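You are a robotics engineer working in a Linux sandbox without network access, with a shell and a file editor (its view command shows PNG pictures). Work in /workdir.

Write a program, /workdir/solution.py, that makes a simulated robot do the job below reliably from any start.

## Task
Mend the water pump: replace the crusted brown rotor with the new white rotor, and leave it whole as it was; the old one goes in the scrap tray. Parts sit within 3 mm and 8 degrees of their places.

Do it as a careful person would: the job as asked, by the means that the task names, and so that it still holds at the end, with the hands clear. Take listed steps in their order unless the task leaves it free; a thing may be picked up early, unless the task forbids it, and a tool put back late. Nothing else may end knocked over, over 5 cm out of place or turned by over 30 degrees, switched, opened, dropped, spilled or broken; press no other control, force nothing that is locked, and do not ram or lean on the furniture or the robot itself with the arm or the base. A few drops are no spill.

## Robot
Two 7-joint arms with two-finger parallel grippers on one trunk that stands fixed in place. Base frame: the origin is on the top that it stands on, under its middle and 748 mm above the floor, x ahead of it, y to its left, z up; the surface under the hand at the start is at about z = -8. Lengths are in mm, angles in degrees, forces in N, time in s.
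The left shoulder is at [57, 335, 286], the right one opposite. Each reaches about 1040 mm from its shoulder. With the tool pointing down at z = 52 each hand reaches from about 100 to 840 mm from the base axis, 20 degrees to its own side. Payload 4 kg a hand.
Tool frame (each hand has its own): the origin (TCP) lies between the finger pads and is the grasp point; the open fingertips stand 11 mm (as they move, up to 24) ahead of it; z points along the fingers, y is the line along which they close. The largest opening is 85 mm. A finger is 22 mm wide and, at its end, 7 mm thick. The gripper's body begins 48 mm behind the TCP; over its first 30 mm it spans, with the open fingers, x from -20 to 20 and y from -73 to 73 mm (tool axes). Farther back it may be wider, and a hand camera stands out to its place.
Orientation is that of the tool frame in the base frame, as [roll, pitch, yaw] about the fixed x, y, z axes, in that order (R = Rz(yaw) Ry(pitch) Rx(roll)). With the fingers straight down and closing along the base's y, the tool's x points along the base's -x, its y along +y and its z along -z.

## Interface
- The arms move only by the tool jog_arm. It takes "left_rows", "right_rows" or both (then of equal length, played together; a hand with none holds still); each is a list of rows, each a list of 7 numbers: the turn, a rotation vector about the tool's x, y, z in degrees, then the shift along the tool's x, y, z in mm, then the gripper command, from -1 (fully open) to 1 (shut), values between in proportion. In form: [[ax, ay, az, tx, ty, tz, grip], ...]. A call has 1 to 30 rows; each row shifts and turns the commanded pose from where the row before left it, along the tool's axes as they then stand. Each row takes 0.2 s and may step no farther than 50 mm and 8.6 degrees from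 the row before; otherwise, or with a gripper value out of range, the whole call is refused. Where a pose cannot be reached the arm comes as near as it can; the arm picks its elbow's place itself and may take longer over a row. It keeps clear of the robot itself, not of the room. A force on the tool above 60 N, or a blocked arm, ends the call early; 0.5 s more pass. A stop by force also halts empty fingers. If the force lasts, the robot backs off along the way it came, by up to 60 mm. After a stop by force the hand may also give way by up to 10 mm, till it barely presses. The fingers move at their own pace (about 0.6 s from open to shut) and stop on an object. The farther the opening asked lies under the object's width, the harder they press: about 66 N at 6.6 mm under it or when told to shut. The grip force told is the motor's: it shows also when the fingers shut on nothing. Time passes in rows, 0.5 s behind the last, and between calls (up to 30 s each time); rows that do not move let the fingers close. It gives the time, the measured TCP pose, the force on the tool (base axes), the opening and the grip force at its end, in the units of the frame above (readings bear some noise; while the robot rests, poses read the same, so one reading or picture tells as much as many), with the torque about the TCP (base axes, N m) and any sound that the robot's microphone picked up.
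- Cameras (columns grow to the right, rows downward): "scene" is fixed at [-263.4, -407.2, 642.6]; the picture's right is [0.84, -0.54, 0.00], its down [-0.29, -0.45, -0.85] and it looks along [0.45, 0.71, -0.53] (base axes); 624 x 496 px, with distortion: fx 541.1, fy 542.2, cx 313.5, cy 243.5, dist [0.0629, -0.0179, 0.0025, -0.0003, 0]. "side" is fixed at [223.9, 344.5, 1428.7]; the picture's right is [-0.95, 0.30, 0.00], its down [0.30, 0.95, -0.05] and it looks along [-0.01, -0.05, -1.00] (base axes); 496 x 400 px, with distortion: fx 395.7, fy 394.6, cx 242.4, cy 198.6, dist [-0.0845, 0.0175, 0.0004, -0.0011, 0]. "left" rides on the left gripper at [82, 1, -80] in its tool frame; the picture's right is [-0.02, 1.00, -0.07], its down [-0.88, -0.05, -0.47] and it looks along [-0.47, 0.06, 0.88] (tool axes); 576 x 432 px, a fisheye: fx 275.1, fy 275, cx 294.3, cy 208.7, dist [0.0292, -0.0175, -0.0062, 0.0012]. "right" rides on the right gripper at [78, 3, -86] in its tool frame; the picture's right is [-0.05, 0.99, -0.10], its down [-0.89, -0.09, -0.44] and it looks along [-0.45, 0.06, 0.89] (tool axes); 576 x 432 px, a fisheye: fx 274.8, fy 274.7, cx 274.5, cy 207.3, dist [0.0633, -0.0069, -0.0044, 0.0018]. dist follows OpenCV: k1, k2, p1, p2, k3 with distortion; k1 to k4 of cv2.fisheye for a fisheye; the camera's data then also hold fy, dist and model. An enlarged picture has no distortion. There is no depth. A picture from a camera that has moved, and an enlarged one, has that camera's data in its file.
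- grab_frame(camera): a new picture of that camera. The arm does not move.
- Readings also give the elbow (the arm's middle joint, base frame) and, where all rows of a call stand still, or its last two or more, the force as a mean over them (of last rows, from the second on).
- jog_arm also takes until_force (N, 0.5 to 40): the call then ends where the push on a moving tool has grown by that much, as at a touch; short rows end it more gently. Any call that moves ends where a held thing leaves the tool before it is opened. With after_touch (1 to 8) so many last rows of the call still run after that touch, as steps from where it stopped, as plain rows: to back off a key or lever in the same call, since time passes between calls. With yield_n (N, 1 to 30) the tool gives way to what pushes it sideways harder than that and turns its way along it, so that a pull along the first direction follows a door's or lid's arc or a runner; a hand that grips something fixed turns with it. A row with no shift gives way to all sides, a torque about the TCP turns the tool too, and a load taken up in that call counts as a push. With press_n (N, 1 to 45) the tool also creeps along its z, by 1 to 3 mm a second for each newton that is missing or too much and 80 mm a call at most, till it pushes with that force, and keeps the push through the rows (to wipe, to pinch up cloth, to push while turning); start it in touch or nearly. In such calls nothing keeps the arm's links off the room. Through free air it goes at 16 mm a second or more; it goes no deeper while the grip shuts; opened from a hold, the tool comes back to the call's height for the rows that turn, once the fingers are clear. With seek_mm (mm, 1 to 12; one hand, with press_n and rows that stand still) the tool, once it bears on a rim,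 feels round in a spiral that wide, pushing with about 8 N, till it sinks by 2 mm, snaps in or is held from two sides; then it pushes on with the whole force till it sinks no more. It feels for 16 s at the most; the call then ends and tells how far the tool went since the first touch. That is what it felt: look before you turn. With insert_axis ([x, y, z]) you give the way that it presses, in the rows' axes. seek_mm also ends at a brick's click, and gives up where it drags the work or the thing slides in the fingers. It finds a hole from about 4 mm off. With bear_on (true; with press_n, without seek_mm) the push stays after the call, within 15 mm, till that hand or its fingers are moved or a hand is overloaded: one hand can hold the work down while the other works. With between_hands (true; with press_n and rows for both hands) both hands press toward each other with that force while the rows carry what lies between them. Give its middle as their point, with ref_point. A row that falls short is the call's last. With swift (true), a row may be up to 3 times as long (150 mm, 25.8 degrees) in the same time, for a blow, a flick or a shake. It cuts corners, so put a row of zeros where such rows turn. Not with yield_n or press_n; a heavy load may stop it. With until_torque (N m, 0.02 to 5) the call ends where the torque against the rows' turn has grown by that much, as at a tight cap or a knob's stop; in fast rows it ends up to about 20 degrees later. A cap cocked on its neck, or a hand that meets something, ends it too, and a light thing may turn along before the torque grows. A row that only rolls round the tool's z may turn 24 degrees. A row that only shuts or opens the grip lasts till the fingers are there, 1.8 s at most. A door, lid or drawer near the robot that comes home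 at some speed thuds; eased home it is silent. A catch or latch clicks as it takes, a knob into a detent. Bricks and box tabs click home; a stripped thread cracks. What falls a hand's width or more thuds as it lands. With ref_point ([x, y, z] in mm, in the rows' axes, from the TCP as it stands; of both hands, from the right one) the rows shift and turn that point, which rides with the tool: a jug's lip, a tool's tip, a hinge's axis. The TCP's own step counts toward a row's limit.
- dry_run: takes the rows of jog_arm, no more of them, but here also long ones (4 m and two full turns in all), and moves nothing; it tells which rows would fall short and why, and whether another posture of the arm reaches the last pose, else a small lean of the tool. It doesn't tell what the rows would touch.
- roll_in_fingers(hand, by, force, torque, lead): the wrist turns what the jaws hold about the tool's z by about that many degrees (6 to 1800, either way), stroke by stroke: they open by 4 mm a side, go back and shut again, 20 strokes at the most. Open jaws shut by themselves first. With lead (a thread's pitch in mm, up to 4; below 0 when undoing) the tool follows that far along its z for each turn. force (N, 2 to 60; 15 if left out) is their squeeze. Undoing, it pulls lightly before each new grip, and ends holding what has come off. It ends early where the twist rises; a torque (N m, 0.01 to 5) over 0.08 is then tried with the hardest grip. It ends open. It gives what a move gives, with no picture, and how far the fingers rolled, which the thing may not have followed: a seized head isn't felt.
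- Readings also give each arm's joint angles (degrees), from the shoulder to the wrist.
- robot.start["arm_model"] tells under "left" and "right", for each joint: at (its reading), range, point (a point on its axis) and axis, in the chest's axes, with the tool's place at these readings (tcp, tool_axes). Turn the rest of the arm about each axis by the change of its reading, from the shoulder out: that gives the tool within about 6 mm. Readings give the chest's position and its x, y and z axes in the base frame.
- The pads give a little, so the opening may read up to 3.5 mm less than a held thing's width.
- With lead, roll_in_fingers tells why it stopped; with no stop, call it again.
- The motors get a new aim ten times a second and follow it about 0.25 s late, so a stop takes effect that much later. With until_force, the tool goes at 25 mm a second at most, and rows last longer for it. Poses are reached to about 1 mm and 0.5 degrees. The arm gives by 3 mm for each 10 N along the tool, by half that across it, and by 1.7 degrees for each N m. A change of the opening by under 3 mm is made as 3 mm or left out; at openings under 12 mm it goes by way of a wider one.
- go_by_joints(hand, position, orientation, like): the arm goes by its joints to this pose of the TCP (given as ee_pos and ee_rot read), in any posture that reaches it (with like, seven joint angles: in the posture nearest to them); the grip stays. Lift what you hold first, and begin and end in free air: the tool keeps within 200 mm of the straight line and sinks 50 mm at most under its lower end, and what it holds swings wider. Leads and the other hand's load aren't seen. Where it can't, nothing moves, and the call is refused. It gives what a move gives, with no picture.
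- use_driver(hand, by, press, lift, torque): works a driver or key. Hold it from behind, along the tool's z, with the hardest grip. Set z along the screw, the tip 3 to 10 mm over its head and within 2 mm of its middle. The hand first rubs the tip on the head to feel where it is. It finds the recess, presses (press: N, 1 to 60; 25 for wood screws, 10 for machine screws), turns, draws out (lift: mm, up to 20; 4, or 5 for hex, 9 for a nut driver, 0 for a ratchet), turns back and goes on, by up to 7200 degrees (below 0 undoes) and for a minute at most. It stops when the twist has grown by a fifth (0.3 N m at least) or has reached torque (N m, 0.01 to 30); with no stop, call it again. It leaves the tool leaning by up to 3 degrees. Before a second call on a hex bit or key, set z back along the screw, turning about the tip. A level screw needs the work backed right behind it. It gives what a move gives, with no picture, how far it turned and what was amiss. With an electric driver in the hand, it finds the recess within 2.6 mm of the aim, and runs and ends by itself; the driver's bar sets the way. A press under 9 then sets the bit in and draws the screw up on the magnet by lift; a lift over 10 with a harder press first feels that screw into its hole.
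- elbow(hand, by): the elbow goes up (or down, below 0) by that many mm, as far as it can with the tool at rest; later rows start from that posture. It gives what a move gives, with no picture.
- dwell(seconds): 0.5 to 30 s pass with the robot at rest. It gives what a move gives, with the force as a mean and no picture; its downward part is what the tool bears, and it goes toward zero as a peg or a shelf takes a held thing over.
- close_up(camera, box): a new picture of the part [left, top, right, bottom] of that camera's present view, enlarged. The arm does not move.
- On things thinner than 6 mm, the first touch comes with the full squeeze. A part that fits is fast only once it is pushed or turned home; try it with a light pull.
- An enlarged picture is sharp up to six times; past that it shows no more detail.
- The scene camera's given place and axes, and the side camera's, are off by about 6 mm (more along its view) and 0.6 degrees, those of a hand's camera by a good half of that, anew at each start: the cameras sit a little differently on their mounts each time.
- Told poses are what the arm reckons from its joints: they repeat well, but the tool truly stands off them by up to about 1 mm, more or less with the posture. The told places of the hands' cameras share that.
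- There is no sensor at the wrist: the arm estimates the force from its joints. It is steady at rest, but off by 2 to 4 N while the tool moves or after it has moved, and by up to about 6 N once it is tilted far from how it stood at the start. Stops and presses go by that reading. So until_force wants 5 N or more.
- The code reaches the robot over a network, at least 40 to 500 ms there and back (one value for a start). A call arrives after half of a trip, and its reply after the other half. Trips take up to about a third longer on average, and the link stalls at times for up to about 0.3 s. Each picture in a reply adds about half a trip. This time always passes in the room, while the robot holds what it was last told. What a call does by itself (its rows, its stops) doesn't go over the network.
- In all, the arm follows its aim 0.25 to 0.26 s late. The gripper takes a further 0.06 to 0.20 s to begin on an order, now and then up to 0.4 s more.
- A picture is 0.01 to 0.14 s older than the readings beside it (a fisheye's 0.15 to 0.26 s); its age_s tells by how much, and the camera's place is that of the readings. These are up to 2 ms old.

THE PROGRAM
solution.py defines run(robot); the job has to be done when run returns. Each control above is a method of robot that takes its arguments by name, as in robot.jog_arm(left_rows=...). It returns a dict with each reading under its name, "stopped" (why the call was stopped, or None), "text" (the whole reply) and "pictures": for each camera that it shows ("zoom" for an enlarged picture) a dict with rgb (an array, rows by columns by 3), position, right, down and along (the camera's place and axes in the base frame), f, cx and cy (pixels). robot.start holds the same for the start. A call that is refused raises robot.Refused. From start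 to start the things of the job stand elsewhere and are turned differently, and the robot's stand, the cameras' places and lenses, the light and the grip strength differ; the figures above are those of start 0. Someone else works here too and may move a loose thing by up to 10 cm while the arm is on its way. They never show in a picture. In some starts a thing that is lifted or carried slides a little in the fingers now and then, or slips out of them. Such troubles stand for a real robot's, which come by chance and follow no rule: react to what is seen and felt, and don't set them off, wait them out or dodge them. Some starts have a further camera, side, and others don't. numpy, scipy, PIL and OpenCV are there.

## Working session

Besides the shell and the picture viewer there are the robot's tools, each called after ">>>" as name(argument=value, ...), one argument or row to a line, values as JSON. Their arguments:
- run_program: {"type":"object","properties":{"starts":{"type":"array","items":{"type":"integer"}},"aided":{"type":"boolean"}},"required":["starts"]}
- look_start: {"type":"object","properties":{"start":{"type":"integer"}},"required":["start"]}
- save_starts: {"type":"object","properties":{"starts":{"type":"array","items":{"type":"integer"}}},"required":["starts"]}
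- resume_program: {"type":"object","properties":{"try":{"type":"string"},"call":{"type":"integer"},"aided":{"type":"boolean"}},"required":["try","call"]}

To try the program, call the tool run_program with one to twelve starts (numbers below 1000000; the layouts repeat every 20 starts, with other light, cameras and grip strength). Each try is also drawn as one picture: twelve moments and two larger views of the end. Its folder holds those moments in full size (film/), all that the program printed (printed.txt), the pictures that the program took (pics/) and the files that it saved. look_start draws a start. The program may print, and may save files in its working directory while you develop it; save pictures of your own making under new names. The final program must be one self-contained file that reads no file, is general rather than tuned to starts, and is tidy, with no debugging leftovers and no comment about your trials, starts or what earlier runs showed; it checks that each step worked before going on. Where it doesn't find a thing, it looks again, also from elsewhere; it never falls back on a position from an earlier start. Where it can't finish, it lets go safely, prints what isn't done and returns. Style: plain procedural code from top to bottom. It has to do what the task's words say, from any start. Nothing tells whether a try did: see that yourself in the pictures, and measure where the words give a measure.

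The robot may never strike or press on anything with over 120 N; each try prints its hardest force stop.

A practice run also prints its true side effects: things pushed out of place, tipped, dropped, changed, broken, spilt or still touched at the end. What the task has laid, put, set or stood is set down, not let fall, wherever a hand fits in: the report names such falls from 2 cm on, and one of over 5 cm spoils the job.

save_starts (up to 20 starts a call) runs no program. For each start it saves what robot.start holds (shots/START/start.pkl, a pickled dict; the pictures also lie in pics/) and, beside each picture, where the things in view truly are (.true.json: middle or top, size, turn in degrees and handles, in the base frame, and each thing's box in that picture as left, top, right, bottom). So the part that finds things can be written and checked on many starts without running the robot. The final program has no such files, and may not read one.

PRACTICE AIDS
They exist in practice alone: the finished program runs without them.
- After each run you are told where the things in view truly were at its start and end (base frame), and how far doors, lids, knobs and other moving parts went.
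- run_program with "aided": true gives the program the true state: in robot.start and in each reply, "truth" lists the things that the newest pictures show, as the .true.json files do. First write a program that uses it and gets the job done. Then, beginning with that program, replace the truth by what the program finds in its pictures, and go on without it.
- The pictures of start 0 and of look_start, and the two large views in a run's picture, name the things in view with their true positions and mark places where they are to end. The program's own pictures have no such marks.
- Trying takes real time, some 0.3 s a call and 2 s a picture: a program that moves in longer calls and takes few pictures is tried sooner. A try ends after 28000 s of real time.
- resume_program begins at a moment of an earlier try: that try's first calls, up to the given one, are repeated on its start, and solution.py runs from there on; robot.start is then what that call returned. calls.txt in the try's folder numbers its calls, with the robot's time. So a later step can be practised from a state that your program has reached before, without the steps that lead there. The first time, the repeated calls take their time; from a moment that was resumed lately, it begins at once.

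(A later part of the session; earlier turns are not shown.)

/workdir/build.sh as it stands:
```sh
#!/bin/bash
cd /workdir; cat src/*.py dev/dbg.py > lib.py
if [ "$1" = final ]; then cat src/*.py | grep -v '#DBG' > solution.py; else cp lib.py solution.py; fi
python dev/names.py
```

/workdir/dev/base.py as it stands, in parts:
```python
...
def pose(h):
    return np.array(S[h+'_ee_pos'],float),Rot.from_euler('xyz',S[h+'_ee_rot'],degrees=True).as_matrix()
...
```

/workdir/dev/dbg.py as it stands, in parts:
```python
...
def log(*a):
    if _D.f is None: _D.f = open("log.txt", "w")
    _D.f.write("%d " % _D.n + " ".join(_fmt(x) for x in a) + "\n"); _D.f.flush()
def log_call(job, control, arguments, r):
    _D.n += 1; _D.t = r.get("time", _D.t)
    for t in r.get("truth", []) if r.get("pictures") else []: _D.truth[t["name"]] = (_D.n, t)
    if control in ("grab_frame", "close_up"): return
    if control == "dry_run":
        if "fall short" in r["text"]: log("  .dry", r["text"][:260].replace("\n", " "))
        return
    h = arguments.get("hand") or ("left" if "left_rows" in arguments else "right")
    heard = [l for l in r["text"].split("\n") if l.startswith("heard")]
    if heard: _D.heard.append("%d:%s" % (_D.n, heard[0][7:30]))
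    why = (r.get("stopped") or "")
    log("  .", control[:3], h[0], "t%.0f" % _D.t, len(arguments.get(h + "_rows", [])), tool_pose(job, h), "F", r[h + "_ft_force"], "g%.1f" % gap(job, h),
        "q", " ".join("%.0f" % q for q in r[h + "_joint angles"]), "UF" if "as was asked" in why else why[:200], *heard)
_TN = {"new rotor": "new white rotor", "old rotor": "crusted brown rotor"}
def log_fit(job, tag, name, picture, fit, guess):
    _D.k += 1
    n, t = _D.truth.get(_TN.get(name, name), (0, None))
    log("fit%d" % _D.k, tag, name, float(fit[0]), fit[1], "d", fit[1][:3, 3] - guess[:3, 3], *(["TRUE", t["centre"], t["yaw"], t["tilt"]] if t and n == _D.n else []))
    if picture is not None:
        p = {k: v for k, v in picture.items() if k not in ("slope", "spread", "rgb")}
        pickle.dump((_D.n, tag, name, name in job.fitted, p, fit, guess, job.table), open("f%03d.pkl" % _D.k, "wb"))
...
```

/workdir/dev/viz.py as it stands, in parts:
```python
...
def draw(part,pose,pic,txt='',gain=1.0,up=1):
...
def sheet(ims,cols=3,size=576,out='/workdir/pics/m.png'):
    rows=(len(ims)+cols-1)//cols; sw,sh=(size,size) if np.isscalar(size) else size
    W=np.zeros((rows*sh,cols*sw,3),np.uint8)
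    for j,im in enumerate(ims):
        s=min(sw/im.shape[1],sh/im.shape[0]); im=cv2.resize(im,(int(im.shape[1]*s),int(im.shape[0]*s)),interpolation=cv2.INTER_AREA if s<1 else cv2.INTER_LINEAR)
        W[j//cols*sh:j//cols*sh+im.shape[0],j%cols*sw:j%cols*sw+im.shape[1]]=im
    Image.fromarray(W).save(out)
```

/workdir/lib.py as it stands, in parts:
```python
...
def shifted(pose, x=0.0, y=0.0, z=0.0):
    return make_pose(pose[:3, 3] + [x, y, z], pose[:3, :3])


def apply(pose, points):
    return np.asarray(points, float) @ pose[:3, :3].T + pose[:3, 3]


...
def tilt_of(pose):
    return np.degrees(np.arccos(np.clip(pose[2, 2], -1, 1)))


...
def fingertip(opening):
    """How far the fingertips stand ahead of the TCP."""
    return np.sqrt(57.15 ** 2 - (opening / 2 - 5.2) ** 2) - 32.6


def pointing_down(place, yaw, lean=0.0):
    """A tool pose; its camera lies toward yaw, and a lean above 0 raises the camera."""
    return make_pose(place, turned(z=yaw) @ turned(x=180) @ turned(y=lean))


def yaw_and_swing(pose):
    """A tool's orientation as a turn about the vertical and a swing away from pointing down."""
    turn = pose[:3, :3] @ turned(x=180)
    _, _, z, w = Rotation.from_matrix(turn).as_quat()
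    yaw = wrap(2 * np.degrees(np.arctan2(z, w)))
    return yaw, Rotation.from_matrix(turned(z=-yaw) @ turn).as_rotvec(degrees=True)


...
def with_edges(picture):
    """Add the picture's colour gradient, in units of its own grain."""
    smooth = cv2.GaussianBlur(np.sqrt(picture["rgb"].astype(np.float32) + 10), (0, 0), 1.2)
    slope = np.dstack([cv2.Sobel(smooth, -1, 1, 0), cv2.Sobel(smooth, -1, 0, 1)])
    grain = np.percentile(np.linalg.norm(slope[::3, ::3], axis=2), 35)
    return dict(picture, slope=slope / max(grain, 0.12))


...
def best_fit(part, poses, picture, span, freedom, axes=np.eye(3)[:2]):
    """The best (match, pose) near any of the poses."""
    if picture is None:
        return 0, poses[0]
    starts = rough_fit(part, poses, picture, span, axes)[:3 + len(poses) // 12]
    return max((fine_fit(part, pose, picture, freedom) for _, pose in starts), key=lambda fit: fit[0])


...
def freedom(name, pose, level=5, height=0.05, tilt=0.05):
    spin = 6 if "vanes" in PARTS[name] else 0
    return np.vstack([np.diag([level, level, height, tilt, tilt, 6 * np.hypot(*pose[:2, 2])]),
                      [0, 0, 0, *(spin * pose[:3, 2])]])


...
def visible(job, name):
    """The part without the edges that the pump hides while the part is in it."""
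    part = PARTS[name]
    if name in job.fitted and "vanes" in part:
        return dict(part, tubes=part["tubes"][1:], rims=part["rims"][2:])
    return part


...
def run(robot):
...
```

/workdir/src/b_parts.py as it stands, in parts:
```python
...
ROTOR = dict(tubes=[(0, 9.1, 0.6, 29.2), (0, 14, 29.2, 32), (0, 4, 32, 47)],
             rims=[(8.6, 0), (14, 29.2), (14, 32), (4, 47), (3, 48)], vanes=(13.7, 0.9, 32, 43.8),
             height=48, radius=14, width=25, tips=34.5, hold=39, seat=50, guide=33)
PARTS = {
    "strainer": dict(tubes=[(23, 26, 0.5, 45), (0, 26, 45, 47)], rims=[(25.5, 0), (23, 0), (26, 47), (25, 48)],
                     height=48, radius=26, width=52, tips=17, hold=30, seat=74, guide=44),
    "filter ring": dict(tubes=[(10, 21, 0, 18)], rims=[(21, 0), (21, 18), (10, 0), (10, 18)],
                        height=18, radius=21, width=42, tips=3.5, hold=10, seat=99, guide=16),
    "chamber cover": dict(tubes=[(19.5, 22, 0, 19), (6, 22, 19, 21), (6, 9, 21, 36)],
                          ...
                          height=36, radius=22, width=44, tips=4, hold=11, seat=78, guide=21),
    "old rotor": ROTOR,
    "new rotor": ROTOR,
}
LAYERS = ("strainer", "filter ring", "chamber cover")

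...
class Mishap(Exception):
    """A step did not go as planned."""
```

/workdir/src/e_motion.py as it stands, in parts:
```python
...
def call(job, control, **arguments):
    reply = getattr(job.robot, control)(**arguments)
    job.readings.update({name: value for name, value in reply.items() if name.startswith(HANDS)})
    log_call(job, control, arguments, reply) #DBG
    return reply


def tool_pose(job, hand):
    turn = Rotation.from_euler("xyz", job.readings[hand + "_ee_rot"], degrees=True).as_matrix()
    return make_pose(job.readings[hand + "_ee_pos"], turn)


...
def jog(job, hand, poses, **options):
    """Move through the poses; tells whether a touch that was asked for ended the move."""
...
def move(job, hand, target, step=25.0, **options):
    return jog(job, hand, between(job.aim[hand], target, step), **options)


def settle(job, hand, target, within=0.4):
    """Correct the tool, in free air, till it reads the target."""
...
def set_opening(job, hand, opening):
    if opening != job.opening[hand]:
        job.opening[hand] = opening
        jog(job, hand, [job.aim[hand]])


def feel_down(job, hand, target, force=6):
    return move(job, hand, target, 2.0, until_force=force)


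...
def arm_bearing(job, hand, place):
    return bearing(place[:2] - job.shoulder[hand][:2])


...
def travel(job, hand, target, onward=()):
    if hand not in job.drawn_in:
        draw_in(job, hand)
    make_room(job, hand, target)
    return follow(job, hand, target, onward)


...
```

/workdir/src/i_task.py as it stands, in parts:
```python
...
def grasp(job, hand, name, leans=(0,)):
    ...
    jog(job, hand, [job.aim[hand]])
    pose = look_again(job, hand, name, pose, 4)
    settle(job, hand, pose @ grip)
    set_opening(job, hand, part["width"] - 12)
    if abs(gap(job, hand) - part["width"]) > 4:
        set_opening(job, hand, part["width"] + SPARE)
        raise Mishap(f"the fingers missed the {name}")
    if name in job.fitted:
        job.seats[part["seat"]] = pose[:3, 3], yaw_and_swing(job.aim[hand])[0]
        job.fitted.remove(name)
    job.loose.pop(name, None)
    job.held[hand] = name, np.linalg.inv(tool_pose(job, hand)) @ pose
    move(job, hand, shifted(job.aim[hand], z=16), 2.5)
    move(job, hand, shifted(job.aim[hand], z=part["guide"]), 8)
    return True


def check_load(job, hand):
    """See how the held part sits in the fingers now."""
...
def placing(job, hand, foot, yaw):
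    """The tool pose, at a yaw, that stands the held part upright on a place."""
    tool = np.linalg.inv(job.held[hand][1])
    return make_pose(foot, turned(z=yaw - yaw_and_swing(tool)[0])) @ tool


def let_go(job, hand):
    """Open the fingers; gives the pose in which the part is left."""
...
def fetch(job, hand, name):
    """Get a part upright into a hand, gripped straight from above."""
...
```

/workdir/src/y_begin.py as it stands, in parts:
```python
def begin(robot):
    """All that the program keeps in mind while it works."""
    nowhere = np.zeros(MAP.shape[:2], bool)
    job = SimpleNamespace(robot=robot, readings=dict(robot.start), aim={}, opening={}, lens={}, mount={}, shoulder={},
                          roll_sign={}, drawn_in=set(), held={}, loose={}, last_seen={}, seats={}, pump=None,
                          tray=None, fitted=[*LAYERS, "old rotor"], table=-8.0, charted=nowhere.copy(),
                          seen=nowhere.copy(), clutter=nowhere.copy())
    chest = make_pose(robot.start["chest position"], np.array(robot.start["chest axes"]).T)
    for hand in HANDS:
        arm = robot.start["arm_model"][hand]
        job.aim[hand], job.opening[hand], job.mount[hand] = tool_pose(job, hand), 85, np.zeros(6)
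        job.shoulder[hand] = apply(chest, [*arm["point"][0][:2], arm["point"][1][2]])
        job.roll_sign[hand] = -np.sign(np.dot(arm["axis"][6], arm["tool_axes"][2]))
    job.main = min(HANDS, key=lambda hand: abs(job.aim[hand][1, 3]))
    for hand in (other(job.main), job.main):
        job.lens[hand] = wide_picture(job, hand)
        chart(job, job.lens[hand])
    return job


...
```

>>> resume_program(
  try="010_start3",
  call=67,
  aided=true,
)

```text
start 3: the program ran to its end; ended at 170 s after 64 calls; force stops 0; side effects: the hand isn't clear of pump rotor old; picture: runs/012_start3/film.png
truly, at the start (base frame, mm): new white rotor middle [247.0, 204.0, 17.0], turned 140.0 degrees; filter ring middle [211.0, 98.0, 101.0], turned -97.0 degrees; chamber cover middle [211.0, 98.0, 89.0], turned -97.0 degrees; strainer middle [211.0, 98.0, 91.0], turned -97.0 degrees; pump scrap top [220.0, -134.0, -3.0], turned -78.0 degrees; pump leaflet middle [494.0, 125.0, 137.0], turned -90.0 degrees; rotor rest middle [197.0, 427.0, 1.0], turned -126.0 degrees; scrap tray middle [220.0, -134.0, 6.0], turned -78.0 degrees
truly, at the end (base frame, mm): new white rotor middle [247.0, 204.0, 17.0], turned 140.0 degrees; filter ring middle [210.0, 97.0, 102.0], turned -107.0 degrees; chamber cover middle [211.0, 98.0, 90.0], turned -107.0 degrees; strainer middle [80.0, 122.0, 17.0], turned -97.0 degrees; pump scrap top [220.0, -134.0, -3.0], turned -78.0 degrees; scrap tray middle [220.0, -134.0, 6.0], turned -78.0 degrees; pump leaflet middle [494.0, 125.0, 137.0], turned -90.0 degrees; rotor rest middle [197.0, 427.0, 1.0], turned -126.0 degrees
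grip <210.8 97.9 96.8 y71 t179.9> 43.2 [0.0, -0.1, -0.4] [([211.0, 98.0, 101.0], -96.0, 0), ([211.0, 98.0, 89.0], -97.0, 0)] []
up <211.0 97.7 136.5 y71 t179.9> 43.2 [0.7, 0.3, -1.4] [([211.0, 97.0, 141.0], -96.0, 0), ([211.0, 97.0, 129.0], -96.0, 0)] ['8:pop']
back <210.9 98.0 121.9 y71 t179.9> 43.2 [1.4, -0.2, -0.5] [([211.0, 98.0, 126.0], -96.0, 0), ([211.0, 98.0, 114.0], -96.0, 0)] ['8:pop']
touch <210.9 97.5 97.9 y71 t179.9> 43.2 [1.0, -0.4, 0.2] [([211.0, 97.0, 102.0], -96.0, 0), ([211.0, 97.0, 90.0], -96.0, 0)] ['8:pop']
press <211.1 98.8 94.2 y71 t179.5> 42.8 [-3.9, -10.9, 33.6] [([211.0, 98.0, 101.0], -95.0, 0), ([211.0, 98.0, 89.0], -95.0, 0)] ['18:snap']
open <211.2 98.8 94.1 y71 t179.5> 60.0 [0.7, -1.3, -1.0] [([211.0, 98.0, 101.0], -95.0, 0), ([211.0, 98.0, 89.0], -95.0, 0)] ['18:snap']
grip <210.9 98.3 97.9 y63 t179.8> 44.0 [0.0, -1.0, -1.1] [([211.0, 98.0, 101.0], -95.0, 0), ([211.0, 98.0, 89.0], -95.0, 0)] ['18:snap']
up <211.3 98.3 138.3 y63 t179.8> 44.0 [0.7, -1.0, -1.6] [([211.0, 97.0, 141.0], -95.0, 0), ([211.0, 98.0, 129.0], -95.0, 0)] ['28:pop']
back <211.1 97.9 120.9 y63 t179.9> 44.0 [0.4, 0.0, -1.1] [([211.0, 97.0, 125.0], -95.0, 0), ([211.0, 97.0, 113.0], -95.0, 0)] ['28:pop']
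touch <210.6 98.1 98.9 y63 t179.9> 44.0 [0.8, -0.2, 0.0] [([211.0, 98.0, 102.0], -95.0, 0), ([211.0, 98.0, 90.0], -95.0, 0)] ['28:pop']
press <211.5 99.6 94.6 y63 t179.7> 43.2 [-2.5, -8.4, 33.7] [([211.0, 98.0, 101.0], -101.0, 0), ([211.0, 98.0, 89.0], -101.0, 0)] ['40:snap']
open <211.5 99.6 94.5 y63 t179.7> 60.0 [0.7, -0.2, -0.4] [([211.0, 99.0, 101.0], -102.0, 0), ([211.0, 98.0, 89.0], -101.0, 0)] ['40:snap']
grip <210.7 97.8 97.3 y55 t180.0> 44.0 [-0.3, 0.4, -0.3] [([211.0, 99.0, 101.0], -102.0, 0), ([211.0, 98.0, 89.0], -101.0, 0)] ['40:snap']
up <210.8 98.0 136.6 y55 t179.9> 44.0 [1.2, 0.2, -1.9] [([210.0, 98.0, 141.0], -102.0, 0), ([210.0, 97.0, 129.0], -101.0, 0)] ['49:pop']
back <210.2 97.3 121.9 y55 t179.6> 44.0 [1.9, -0.4, -1.1] [([210.0, 98.0, 126.0], -102.0, 0), ([210.0, 97.0, 114.0], -101.0, 0)] ['49:pop']
touch <210.5 97.8 98.6 y55 t179.6> 44.0 [0.6, -0.6, 0.3] [([210.0, 99.0, 102.0], -102.0, 0), ([210.0, 98.0, 90.0], -101.0, 0)] ['49:pop']
press <212.0 99.0 92.6 y55 t179.7> 43.2 [0.4, -7.7, 30.6] [([211.0, 99.0, 101.0], -107.0, 0), ([211.0, 98.0, 89.0], -107.0, 0)] ['61:snap']
open <211.7 99.2 93.4 y55 t179.7> 60.0 [1.2, 0.1, -1.2] [([210.0, 97.0, 102.0], -107.0, 0), ([211.0, 98.0, 90.0], -107.0, 0)] ['63:pop']
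```

```bash
cd /workdir; cat > dev/ed.py <<'E'
def sub(f,a,b,n=1):
    f='/workdir/src/'+f; s=open(f).read(); assert a in s,(f,a); open(f,'w').write(s.replace(a,b,n))
def fn(f,name,new):
    "replace a whole top-level function"
    import re
    f='/workdir/src/'+f; s=open(f).read(); a=s.index('def '+name+'(');  m=re.search(r'\n\n\n|\Z',s[a:]); b=a+m.start()
    open(f,'w').write(s[:a]+new.strip('\n')+s[b:] if new else s[:a]+s[b+3:])
E
cd dev; python - <<'E'
from ed import *
sub('b_parts.py','''    "old rotor": ROTOR,''','''    "cover with its ring": dict(tubes=[(19.5, 22, 0, 19), (6, 22, 19, 21), (6, 9, 21, 36), (10, 21, 21, 39)],
                                rims=[(22, 0), (19.5, 0), (22, 21), (6, 36), (21, 39), (10, 39)],
                                height=39, radius=22, width=44, tips=4, hold=11, seat=78, guide=21),
    "old rotor": ROTOR,''')
sub('b_parts.py','LAYERS = ("strainer", "filter ring", "chamber cover")','LAYERS = ("strainer", "cover with its ring")')
sub('e_motion.py','''    log_call(''','''    job.heard += [line for line in reply["text"].splitlines() if line.startswith("heard")]\n    log_call(''')
sub('y_begin.py','seats={}, ','heard=[], ')
sub('i_task.py','''        job.seats[part["seat"]] = pose[:3, 3], yaw_and_swing(job.aim[hand])[0]\n''','''        job.pump[:2, 3] = (job.pump[:2, 3] + pose[:2, 3]) / 2\n''')
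fn('i_task.py','fit','''
def insert(job, name):
    """Lower a part into its seat in the pump and let it go."""
    hand, part = job.main, PARTS[name]
    fetch(job, hand, name)
    foot, yaw = apply(job.pump, [0, 0, part["seat"]]), arm_bearing(job, hand, job.pump[:, 3])
    tool = placing(job, hand, foot, yaw)
    if not travel(job, hand, shifted(tool, z=part["guide"] + 20), [tool]):
        raise Mishap("the pump is out of reach")
    check_load(job, hand)
    tool = placing(job, hand, foot, yaw)
    settle(job, hand, shifted(tool, z=part["guide"] + 4), 0.3)
    feel_down(job, hand, shifted(tool, z=-3), 8)
    log("high", tool_pose(job, hand)[:3, 3] - tool[:3, 3]) #DBG
    if tool_pose(job, hand)[2, 3] > tool[2, 3] + 3:
        raise Mishap(f"the {name} doesn't go in")
    let_go(job, hand)
    job.fitted.insert(0, name)
    move(job, hand, shifted(job.aim[hand], z=55), 15)


def push_home(job, name):
    """Press on a part in the pump with the fingertips."""
    hand, part = job.main, PARTS[name]
    opening = 13 if "vanes" in part else 24
    top = apply(job.pump, [0, 0, part["seat"] + (part["vanes"][3] if "vanes" in part else part["height"])])
    tool = pointing_down(top + [0, 0, fingertip(opening)], arm_bearing(job, hand, top))
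    set_opening(job, hand, opening)
    settle(job, hand, shifted(tool, z=8))
    move(job, hand, shifted(tool, z=-4), 1.2, until_force=6)
    log("top", tool_pose(job, hand)[:3, 3] - tool[:3, 3]) #DBG
    jog(job, hand, [job.aim[hand]] * 10, press_n=44)
    log("pressed", tool_pose(job, hand)[:3, 3] - tool[:3, 3]) #DBG
    move(job, hand, shifted(tool, z=45), 8)
    settle(job, hand, shifted(tool, z=40), 1)


def fit(job, name):
    if name not in job.fitted:
        insert(job, name)
    push_home(job, name)
''')
E
sed -i 's/"old rotor": "crusted brown rotor"}/"old rotor": "crusted brown rotor", "cover with its ring": "chamber cover"}/' dbg.py
python - <<'E'
s=open('/workdir/dev/dbg.py').read()
s=s.replace('if k not in ("slope", "spread", "rgb")','if k not in ("slope", "spread")')
s=s.replace('''"q", " ".join("%.0f" % q for q in r[h + "_joint angles"]), ''','''"q3=%.0f q7=%.0f" % tuple(r[h + "_joint angles"][2::4]), ''')
open('/workdir/dev/dbg.py','w').write(s)
E
cd ..; ./build.sh; df -h /workdir | tail -1
```

```text
unused set()
/dev/vda        252G  1.8G   80G   3% /
```

>>> run_program(
  starts=[3],
  aided=true,
)

```text
start 3: the program ran to its end; ended at 590 s after 536 calls; force stops 0; side effects: none; picture: runs/013_start3/film.png
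truly, at the start (base frame, mm): new white rotor middle [247.0, 204.0, 17.0], turned 140.0 degrees; filter ring middle [211.0, 98.0, 101.0], turned -97.0 degrees; chamber cover middle [211.0, 98.0, 89.0], turned -97.0 degrees; strainer middle [211.0, 98.0, 91.0], turned -97.0 degrees; pump scrap top [220.0, -134.0, -3.0], turned -78.0 degrees; pump leaflet middle [494.0, 125.0, 137.0], turned -90.0 degrees; rotor rest middle [197.0, 427.0, 1.0], turned -126.0 degrees; scrap tray middle [220.0, -134.0, 6.0], turned -78.0 degrees
truly, at the end (base frame, mm): new white rotor middle [234.0, 283.0, 6.0], turned 179.0 degrees; filter ring middle [-6.0, 182.0, 23.0], turned -76.0 degrees; chamber cover middle [-6.0, 182.0, 11.0], turned -76.0 degrees; strainer middle [81.0, 122.0, 17.0], turned -96.0 degrees; crusted brown rotor middle [221.0, -130.0, 21.0], turned -109.0 degrees; pump scrap top [220.0, -134.0, -3.0], turned -78.0 degrees; rotor rest middle [197.0, 427.0, 1.0], turned -126.0 degrees
Not done: the new rotor is nowhere to be seen
calls 536 t 588.5 heard 53:pop 73:pop | mishaps 109:the new rotor isn't where it was 227:the new rotor is nowhere to be seen 303:the new rotor is nowhere to be seen 382:the new rotor is nowhere to be seen 459:the new rotor is nowhere to be seen 536:the new rotor is nowhere to be seen
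```

```bash
cd /workdir; awk '$1>=64 && $1<=118' runs/013_start3/log.txt | cut -c1-135;  awk '$1>=107 && $1<=230' runs/013_start3/log.txt | grep -o "TRUE.*" | uniq -c
```

```text
65   . jog r t85 8 <210.7 99.3 151.1 y71 t179.7> F [1.1 -0.5 -0.9] g70.4 q3=-2 q7=-1 
66   . jog r t86 1 <210.5 99.3 150.9 y71 t179.6> F [0.9 -0.5 -1.0] g62.4 q3=-2 q7=-1 
67 fit14 sight cover with its ring 0.91 <210.4 98.0 70.7 y-96 t0.0> d [0.0 0.1 0.0] TRUE [211.0 98.0 89.0] -97.00 0
68   . jog r t88 2 <210.4 97.8 151.7 y70 t179.7> F [1.2 0.1 -2.1] g62.4 q3=-2 q7=-1 
69   . jog r t91 12 <209.9 97.7 96.3 y70 t179.6> F [0.6 0.3 -1.1] g62.4 q3=-0 q7=0 
70   . jog r t92 1 <210.2 97.9 96.7 y70 t179.7> F [0.6 0.3 -1.3] g62.4 q3=-0 q7=0 
71 fit15 sight cover with its ring 0.85 <210.2 97.5 70.7 y-96 t0.0> d [-0.2 -0.5 0.0] TRUE [211.0 98.0 89.0] -97.00 0
72   . jog r t94 1 <210.6 97.7 96.7 y70 t179.8> F [2.3 -0.5 -0.8] g43.2 q3=-0 q7=-0 
73   . jog r t96 7 <210.2 97.8 112.4 y70 t179.7> F [0.7 0.2 -0.8] g43.2 q3=-0 q7=0  heard: pop
74   . jog r t98 3 <210.3 97.9 134.1 y70 t179.7> F [0.5 0.0 -1.1] g43.2 q3=-1 q7=-0 
76   . jog r t103 20 <-5.3 183.0 54.0 y90 t179.8> F [0.8 -0.3 -1.2] g43.2 q3=-7 q7=-12 
77 fit16 load cover with its ring 0.57 <-5.5 181.8 28.0 y-76 t0.0> d [0.1 -0.9 0.0] TRUE [-5.0 183.0 46.0] -76.00 0
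77 fit17 slid cover with its ring 0.68 <-5.4 183.8 28.9 y-76 t1.3> d [0.2 1.1 0.9] TRUE [-5.0 183.0 46.0] -76.00 0
78   . jog r t105 1 <-6.1 182.6 53.2 y90 t178.7> F [1.7 -0.2 -0.8] g43.2 q3=-8 q7=-12 
79   . jog r t106 6 <-5.9 182.4 25.0 y90 t178.6> F [1.7 -0.3 -0.6] g43.2 q3=-7 q7=-12 
80   . jog r t109 7 <-6.2 183.8 19.0 y90 t179.0> F [1.7 0.2 0.2] g43.2 q3=-7 q7=-12 UF
81   . jog r t110 1 <-5.9 182.3 19.1 y90 t178.6> F [0.4 -0.7 -0.3] g62.1 q3=-7 q7=-12 
82   . jog r t112 4 <-6.0 182.9 74.0 y91 t178.7> F [-0.3 -1.3 -1.0] g62.1 q3=-8 q7=-12 
82 STEP scrap old rotor
84   . jog r t117 21 <222.6 -131.3 303.6 y90 t179.4> F [0.2 0.0 -0.8] g62.1 q3=4 q7=40 
85   . jog r t118 2 <221.7 -130.3 303.0 y91 t179.9> F [0.3 -0.2 -0.3] g62.1 q3=4 q7=39 
86 tray [220.3 -130.7 13.0 41.1 54.1]
88   . jog r t122 14 <210.9 97.4 156.0 y84 t179.9> F [0.9 0.1 -0.9] g62.1 q3=0 q7=14 
89   . jog r t123 1 <210.9 97.5 156.2 y84 t179.8> F [0.7 -0.1 -1.0] g42.8 q3=0 q7=14 
90 fit18 sight old rotor 0.86 <210.6 98.0 42.7 y-97 t0.0> d [0.3 0.2 0.0] TRUE [211.0 98.0 67.0] -97.00 0
91   . jog r t125 2 <210.2 98.3 156.0 y83 t179.8> F [0.7 -0.1 -0.9] g42.8 q3=0 q7=13 
92   . jog r t128 12 <210.4 97.7 100.9 y84 t179.9> F [1.0 -1.1 -0.6] g42.8 q3=-0 q7=13 
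93   . jog r t129 1 <210.5 98.0 101.4 y83 t179.8> F [1.0 -1.0 -1.1] g42.8 q3=-0 q7=13 
94 fit19 sight old rotor 0.86 <210.2 97.9 42.7 y-97 t0.0> d [-0.4 -0.0 0.0] TRUE [211.0 98.0 67.0] -97.00 0
95   . jog r t131 1 <210.5 98.0 101.3 y83 t179.8> F [0.6 -0.8 -0.7] g24.8 q3=-0 q7=12 
96   . jog r t133 7 <210.9 98.5 117.6 y83 t179.8> F [0.6 -0.3 -1.7] g24.8 q3=-0 q7=12 
97   . jog r t135 5 <210.9 98.3 150.7 y83 t179.8> F [0.3 -0.5 -2.0] g24.8 q3=-0 q7=12 
99   . jog r t138 11 <220.2 -130.6 90.4 y70 t179.6> F [0.9 -1.4 0.7] g24.8 q3=4 q7=22 
100 fit20 load old rotor 0.86 <220.1 -131.1 31.8 y-109 t0.3> d [-0.1 -0.2 0.0] TRUE [220.0 -131.0 56.0] -109.00 1
100 fit21 slid old rotor 0.90 <220.9 -130.8 31.6 y-109 t1.3> d [0.7 0.0 -0.2] TRUE [220.0 -131.0 56.0] -109.00 1
101   . jog r t140 1 <220.3 -130.3 90.6 y70 t179.6> F [1.1 -1.4 0.6] g24.8 q3=4 q7=22 
102   . jog r t142 6 <220.7 -130.1 62.3 y70 t179.6> F [0.5 -1.4 -0.6] g24.8 q3=4 q7=24 
103   . jog r t144 7 <220.7 -129.9 55.2 y70 t179.6> F [0.6 -0.8 0.4] g24.8 q3=4 q7=24 UF
104   . jog r t145 1 <220.7 -129.8 55.1 y70 t179.6> F [0.7 -0.7 0.1] g43.2 q3=4 q7=24 
105   . jog r t147 4 <220.7 -130.0 110.3 y70 t179.6> F [1.4 0.5 -1.1] g43.2 q3=6 q7=22 
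106 fit22 sight old rotor 0.86 <221.2 -130.1 -3.3 y-110 t0.0> d [0.6 0.2 0.0] TRUE [221.0 -130.0 21.0] -109.00 0
106 STEP fit new rotor
108   . jog r t151 13 <246.2 204.7 106.1 y81 t179.9> F [1.5 0.2 -0.6] g43.2 q3=0 q7=10 
109 fit23 sight new rotor 0.16 <255.6 192.8 -7.3 y32 t0.0> d [8.7 -12.1 0.0] TRUE [234.0 283.0 7.0] -179.00 83
109 MISHAP the new rotor isn't where it was
110   . jog r t154 6 <247.1 205.4 162.2 y81 t179.9> F [-0.4 -0.2 -1.2] g43.2 q3=2 q7=11 
110 STEP fit new rotor
112   . jog r t156 8 <246.5 204.4 302.7 y81 t179.9> F [0.7 -0.7 -0.6] g43.2 q3=1 q7=10 
113 spots [236.0 286.0] [280.0 84.0]
114 fit24 identify new rotor 0.35 <239.2 274.2 -7.4 y9 t0.0> d [1.7 -11.7 -0.0] TRUE [234.0 283.0 6.0] 179.00 81
115 fit25 identify new rotor 0.28 <258.2 107.3 -7.3 y-7 t0.0> d [-20.7 11.1 0.0] TRUE [234.0 283.0 6.0] 179.00 81
116   .dry right hand would fall short: row 4, 5 (row 4: the arm would meet the other arm; short by 16.0 mm and 0.0 degrees; no clear p
117   .dry right hand would fall short: row 15 (row 15: the arm would meet the other arm; short by 10.0 mm and 0.0 degrees; no clear po
118   .dry right hand would fall short: row 7, 8 (row 7: the arm would meet the other arm; short by 13.0 mm and 0.0 degrees; no clear p
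      1 TRUE [234.0 283.0 7.0] -179.00 83
     39 TRUE [234.0 283.0 6.0] 179.00 81
```

```bash
cd /workdir; cat > dev/show.py <<'E'
from viz import *
def loadfit(run,k):
    n,tag,name,fitted,p,fit,guess,table=pickle.load(open(f'/workdir/runs/{run}/f{k:03d}.pkl','rb'))
    job=SimpleNamespace(fitted=[name] if fitted else [],table=table)
    return SimpleNamespace(n=n,tag=tag,name=name,part=visible(job,name),p=with_edges(p),score=fit[0],pose=fit[1],guess=guess,job=job)
if __name__=='__main__':
    ims=[]
    for a in sys.argv[1:]:
        if '_' in a: run=a; continue
        f=loadfit(run,int(a)); ims.append(draw(f.part,f.pose,f.p,f'{run[9:]}:{a} {f.tag} {f.score:.2f}',1.25))
    sheet(ims,min(4,len(ims)),440)
E
cd dev; python show.py 013_start3 14 15 16 19 20 21 24 22
```

```text
(no output)
```

View /workdir/pics/m.png

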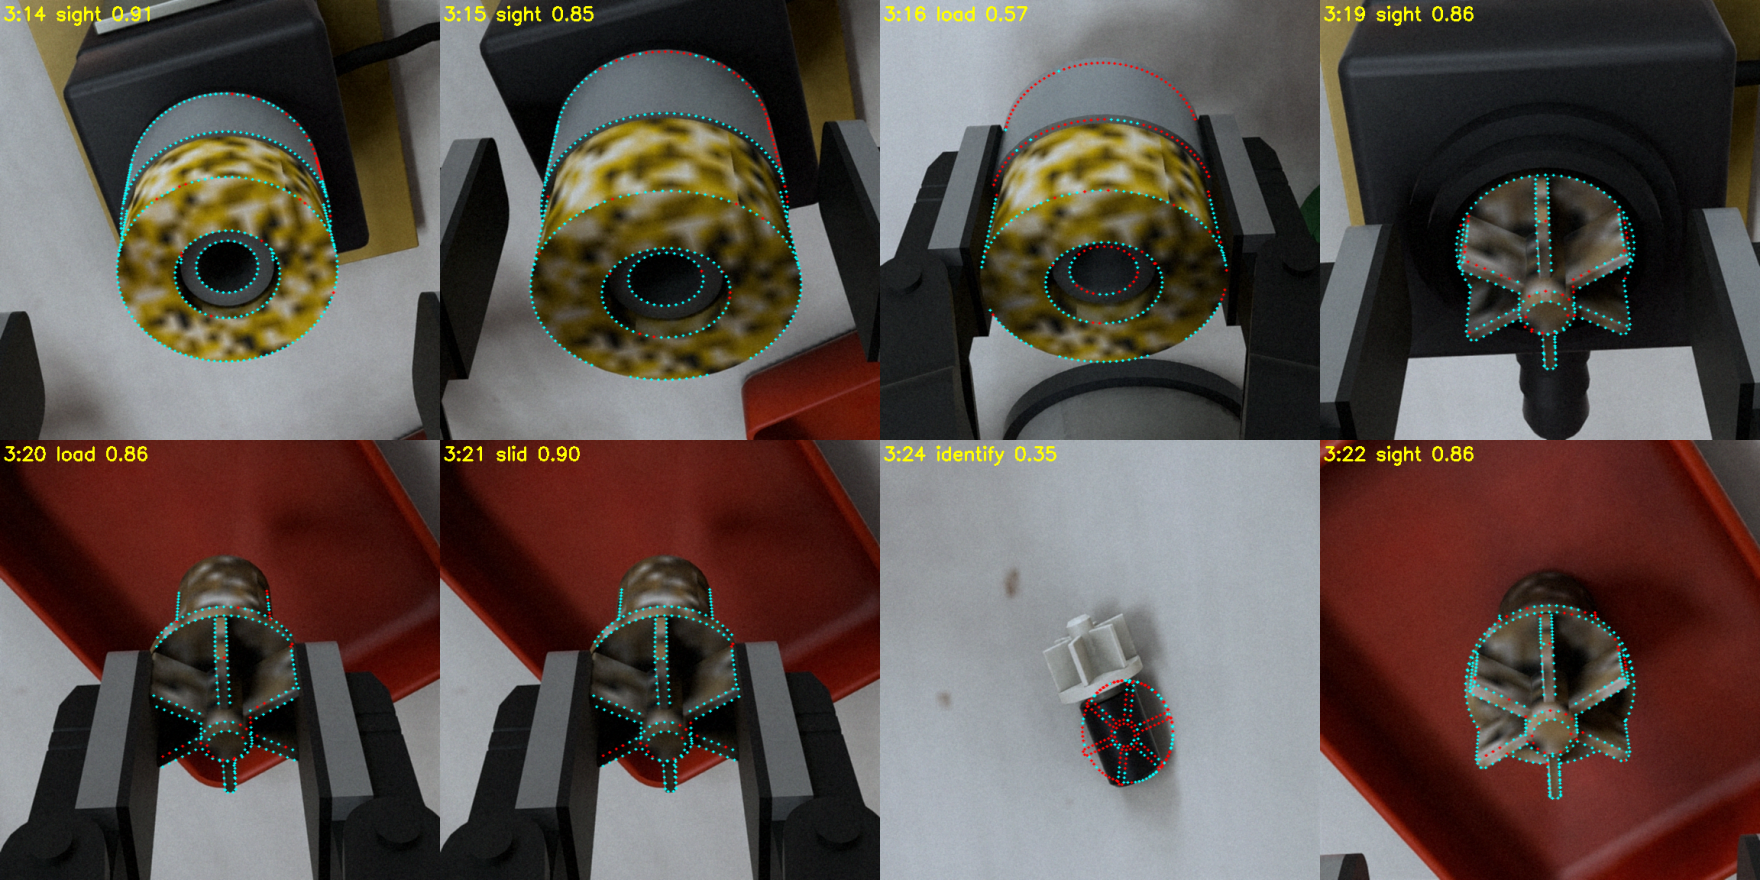

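```bash
cd /workdir/dev; cat > t7.py <<'E'
from show import *
ims=[]
for k in (15,16):
    f=loadfit('013_start3',k)
    ring=PARTS['filter ring']; g=shifted(f.guess,z=21)
    for fr in (freedom(f.name,g),freedom(f.name,g,5,5,5)):
        s,p=best_fit(ring,[g],f.p,3,fr); print('ring',s,p[:3,3]-g[:3,3],tilt_of(p))
    core=dict(f.part,rims=[(22,0),(22,21),(6,36),(9,36)],tubes=f.part['tubes'][:3]+[(10,21,z,z+3.2) for z in range(21,37,3)])
    for fr in (freedom(f.name,g,5,5,5),freedom(f.name,g)):
        s,p=best_fit(core,[f.guess],f.p,3,fr); print('core',s,p[:3,3]-f.guess[:3,3],tilt_of(p))
    ims.append(draw(core,p,f.p,'',1.3))
sheet([ims[1],draw(core,None,f.p,'',1.5)],2,576)
E
python t7.py
```

```text
ring 0.9240551659687507 [-0.19 -0.51  0.03] 0.017541649215780847
ring 0.9183698796909542 [-0.07 -0.28  0.25] 0.22850713823786056
core 0.9621958469638762 [0.2  0.4  0.74] 0.4510452439319094
core 0.8545906004372208 [-0.2  -0.17  0.02] 0.030549523151348214
ring 0.8382878079246847 [ 0.13 -0.84  0.02] 0.024889726909404403
ring 0.8316479389094092 [ 0.14 -0.43  0.38] 0.32790297625791115
core 0.7806363369751005 [0.17 0.82 0.71] 0.3323301761651788
core 0.7336477631073616 [0.05 0.21 0.01] 0.03164025186175087
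```

View /workdir/pics/m.png

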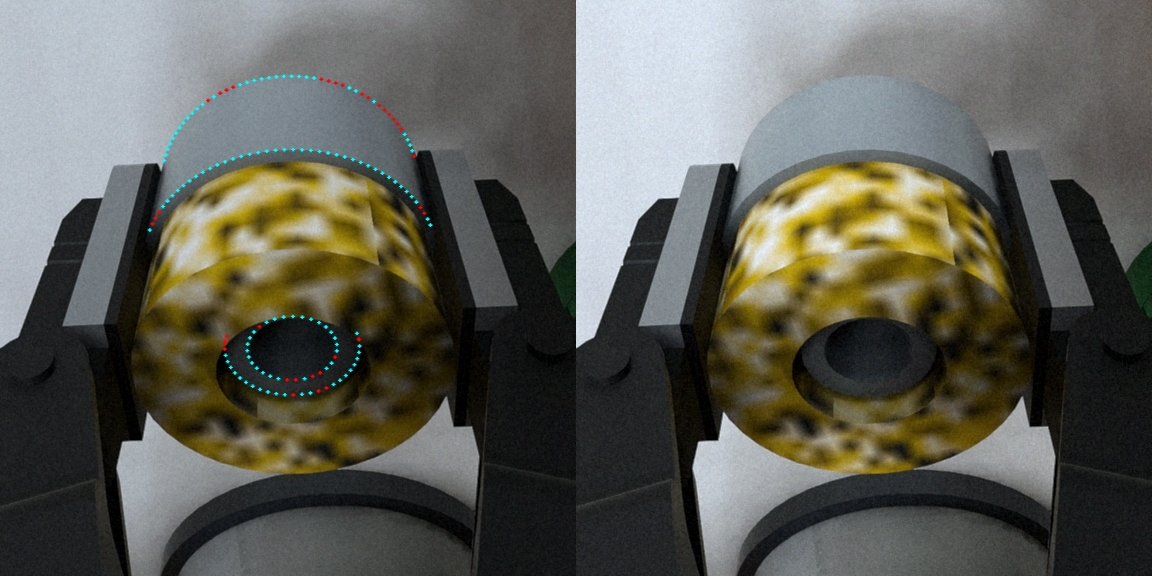

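```bash
cd /workdir; awk '$1>=115 && $1<=230' runs/013_start3/log.txt | grep -v -E "fit[0-9]|\.dry" | cut -c1-100 | head -50; grep "\.dry" runs/013_start3/log.txt | sed 's/^[0-9]* *//; s/[0-9][0-9.]*/N/g; s/\(N, \)*N/N/g' | sort | uniq -c
```

```text
119 no way right <136.9 204.9 302.7 y81 t180.0>
123 no way right <136.9 204.9 302.7 y51 t180.0>
127 no way right <136.9 204.9 302.7 y111 t180.0>
129   . jog r t165 11 <136.9 204.3 303.8 y21 t179.7> F [0.6 -0.5 -0.8] g43.2 q3=14 q7=-56 
130 spots [238.0 274.0] [332.0 -144.0] [332.0 -8.0] [196.0 426.0]
138 no way right <204.5 272.5 302.7 y21 t180.0>
142 no way right <246.9 254.9 302.7 y21 t180.0>
146 no way right <204.5 272.5 302.7 y-9 t180.0>
150 no way right <204.5 272.5 302.7 y51 t180.0>
154 no way right <246.9 254.9 302.7 y-9 t180.0>
155   . go_ l t177 0 <360.5 407.5 364.7 y139 t179.9> F [-0.4 -0.4 -1.8] g85.2 q3=8 q7=-125 
157   . jog r t181 12 <230.3 -36.4 365.1 y-40 t179.8> F [1.1 -0.6 -1.2] g43.2 q3=25 q7=-97 
159   . jog l t184 9 <246.4 315.0 303.3 y120 t179.8> F [-0.8 -1.2 0.7] g85.2 q3=-2 q7=-122 
160 spots [240.0 272.0] [-160.0 4.0] [-130.0 38.0] [124.0 112.0] [200.0 424.0]
166   . jog l t191 9 <293.8 465.4 365.6 y130 t179.9> F [-0.5 -0.4 -0.2] g85.2 q3=18 q7=-103 
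168   . jog r t194 8 <247.2 94.3 302.9 y-40 t179.8> F [1.4 -0.6 -0.5] g43.2 q3=26 q7=-97 
169 spots [280.0 80.0] [240.0 266.0] [328.0 -2.0] [332.0 -48.0]
175   . jog r t200 8 <357.0 205.0 302.6 y-70 t179.8> F [0.3 -0.2 -1.5] g43.2 q3=30 q7=-122 
176 spots [280.0 78.0] [-130.0 150.0] [236.0 274.0] [316.0 34.0] [-160.0 66.0] [-160.0 116.0]
182   . jog l t208 8 <415.4 535.2 364.7 y130 t179.9> F [-0.8 0.1 0.2] g85.2 q3=21 q7=-95 
184   . jog r t210 9 <187.1 257.2 303.5 y-40 t179.7> F [2.1 -0.6 -0.7] g43.2 q3=26 q7=-109 
185 spots [-156.0 32.0] [238.0 292.0] [198.0 422.0]
190   . jog r t217 9 <59.6 129.0 303.4 y-40 t179.8> F [2.0 -0.1 -0.8] g43.2 q3=26 q7=-121 
191 spots [236.0 274.0] [-150.0 52.0] [198.0 428.0]
196   . jog r t223 10 <230.1 -0.5 303.5 y-40 t179.7> F [0.8 0.0 -1.0] g43.2 q3=33 q7=-96 
197 spots [280.0 80.0] [330.0 -124.0] [330.0 -78.0] [332.0 -32.0] [310.0 46.0]
203   . jog r t230 7 <338.0 -42.9 302.4 y-40 t179.7> F [1.1 0.0 0.2] g43.2 q3=40 q7=-75 
204 spots [284.0 78.0] [328.0 -134.0] [330.0 -82.0] [330.0 -14.0] [338.0 -178.0] [402.0 -108.0]
210   . jog l t238 13 <129.2 559.8 303.6 y130 t179.9> F [-2.4 0.4 0.8] g85.2 q3=39 q7=-70 
211 spots [192.0 462.0]
214   . jog r t243 12 <60.2 -130.8 303.6 y-40 t179.8> F [1.3 -0.3 -2.0] g43.2 q3=7 q7=-133 
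215 spots [238.0 262.0]
218   . jog r t247 10 <229.7 -300.4 301.7 y-40 t179.7> F [1.6 -0.3 -1.1] g43.2 q3=40 q7=-103 
219 spots [356.0 -220.0] [502.0 -260.0] [388.0 -254.0] [328.0 -106.0] [330.0 -60.0] [332.0 -158.0]
225   . jog r t255 11 <129.8 -559.8 302.7 y-40 t179.7> F [1.1 0.3 -1.8] g43.2 q3=42 q7=-54 
226 spots [74.0 -596.0]
227 MISHAP the new rotor is nowhere to be seen
227 STEP fit new rotor
229   . jog r t263 26 <245.2 204.8 303.2 y-40 t179.8> F [1.5 -0.5 -1.7] g43.2 q3=-14 q7=-116 
230 spots [282.0 78.0] [236.0 286.0] [-160.0 -146.0] [312.0 42.0]
      8 .dry right hand would fall short: row N (row N: the arm would meet the other arm; short by N mm and N degrees; no clear posture reaches the last pose from here; it does with the tool turned by [N, -N] degrees about the base axes)
     24 .dry right hand would fall short: row N (row N: the arm would meet the other arm; short by N mm and N degrees; no clear posture reaches the last pose from here; it does with the tool turned by [N] degrees about the base axes)
```

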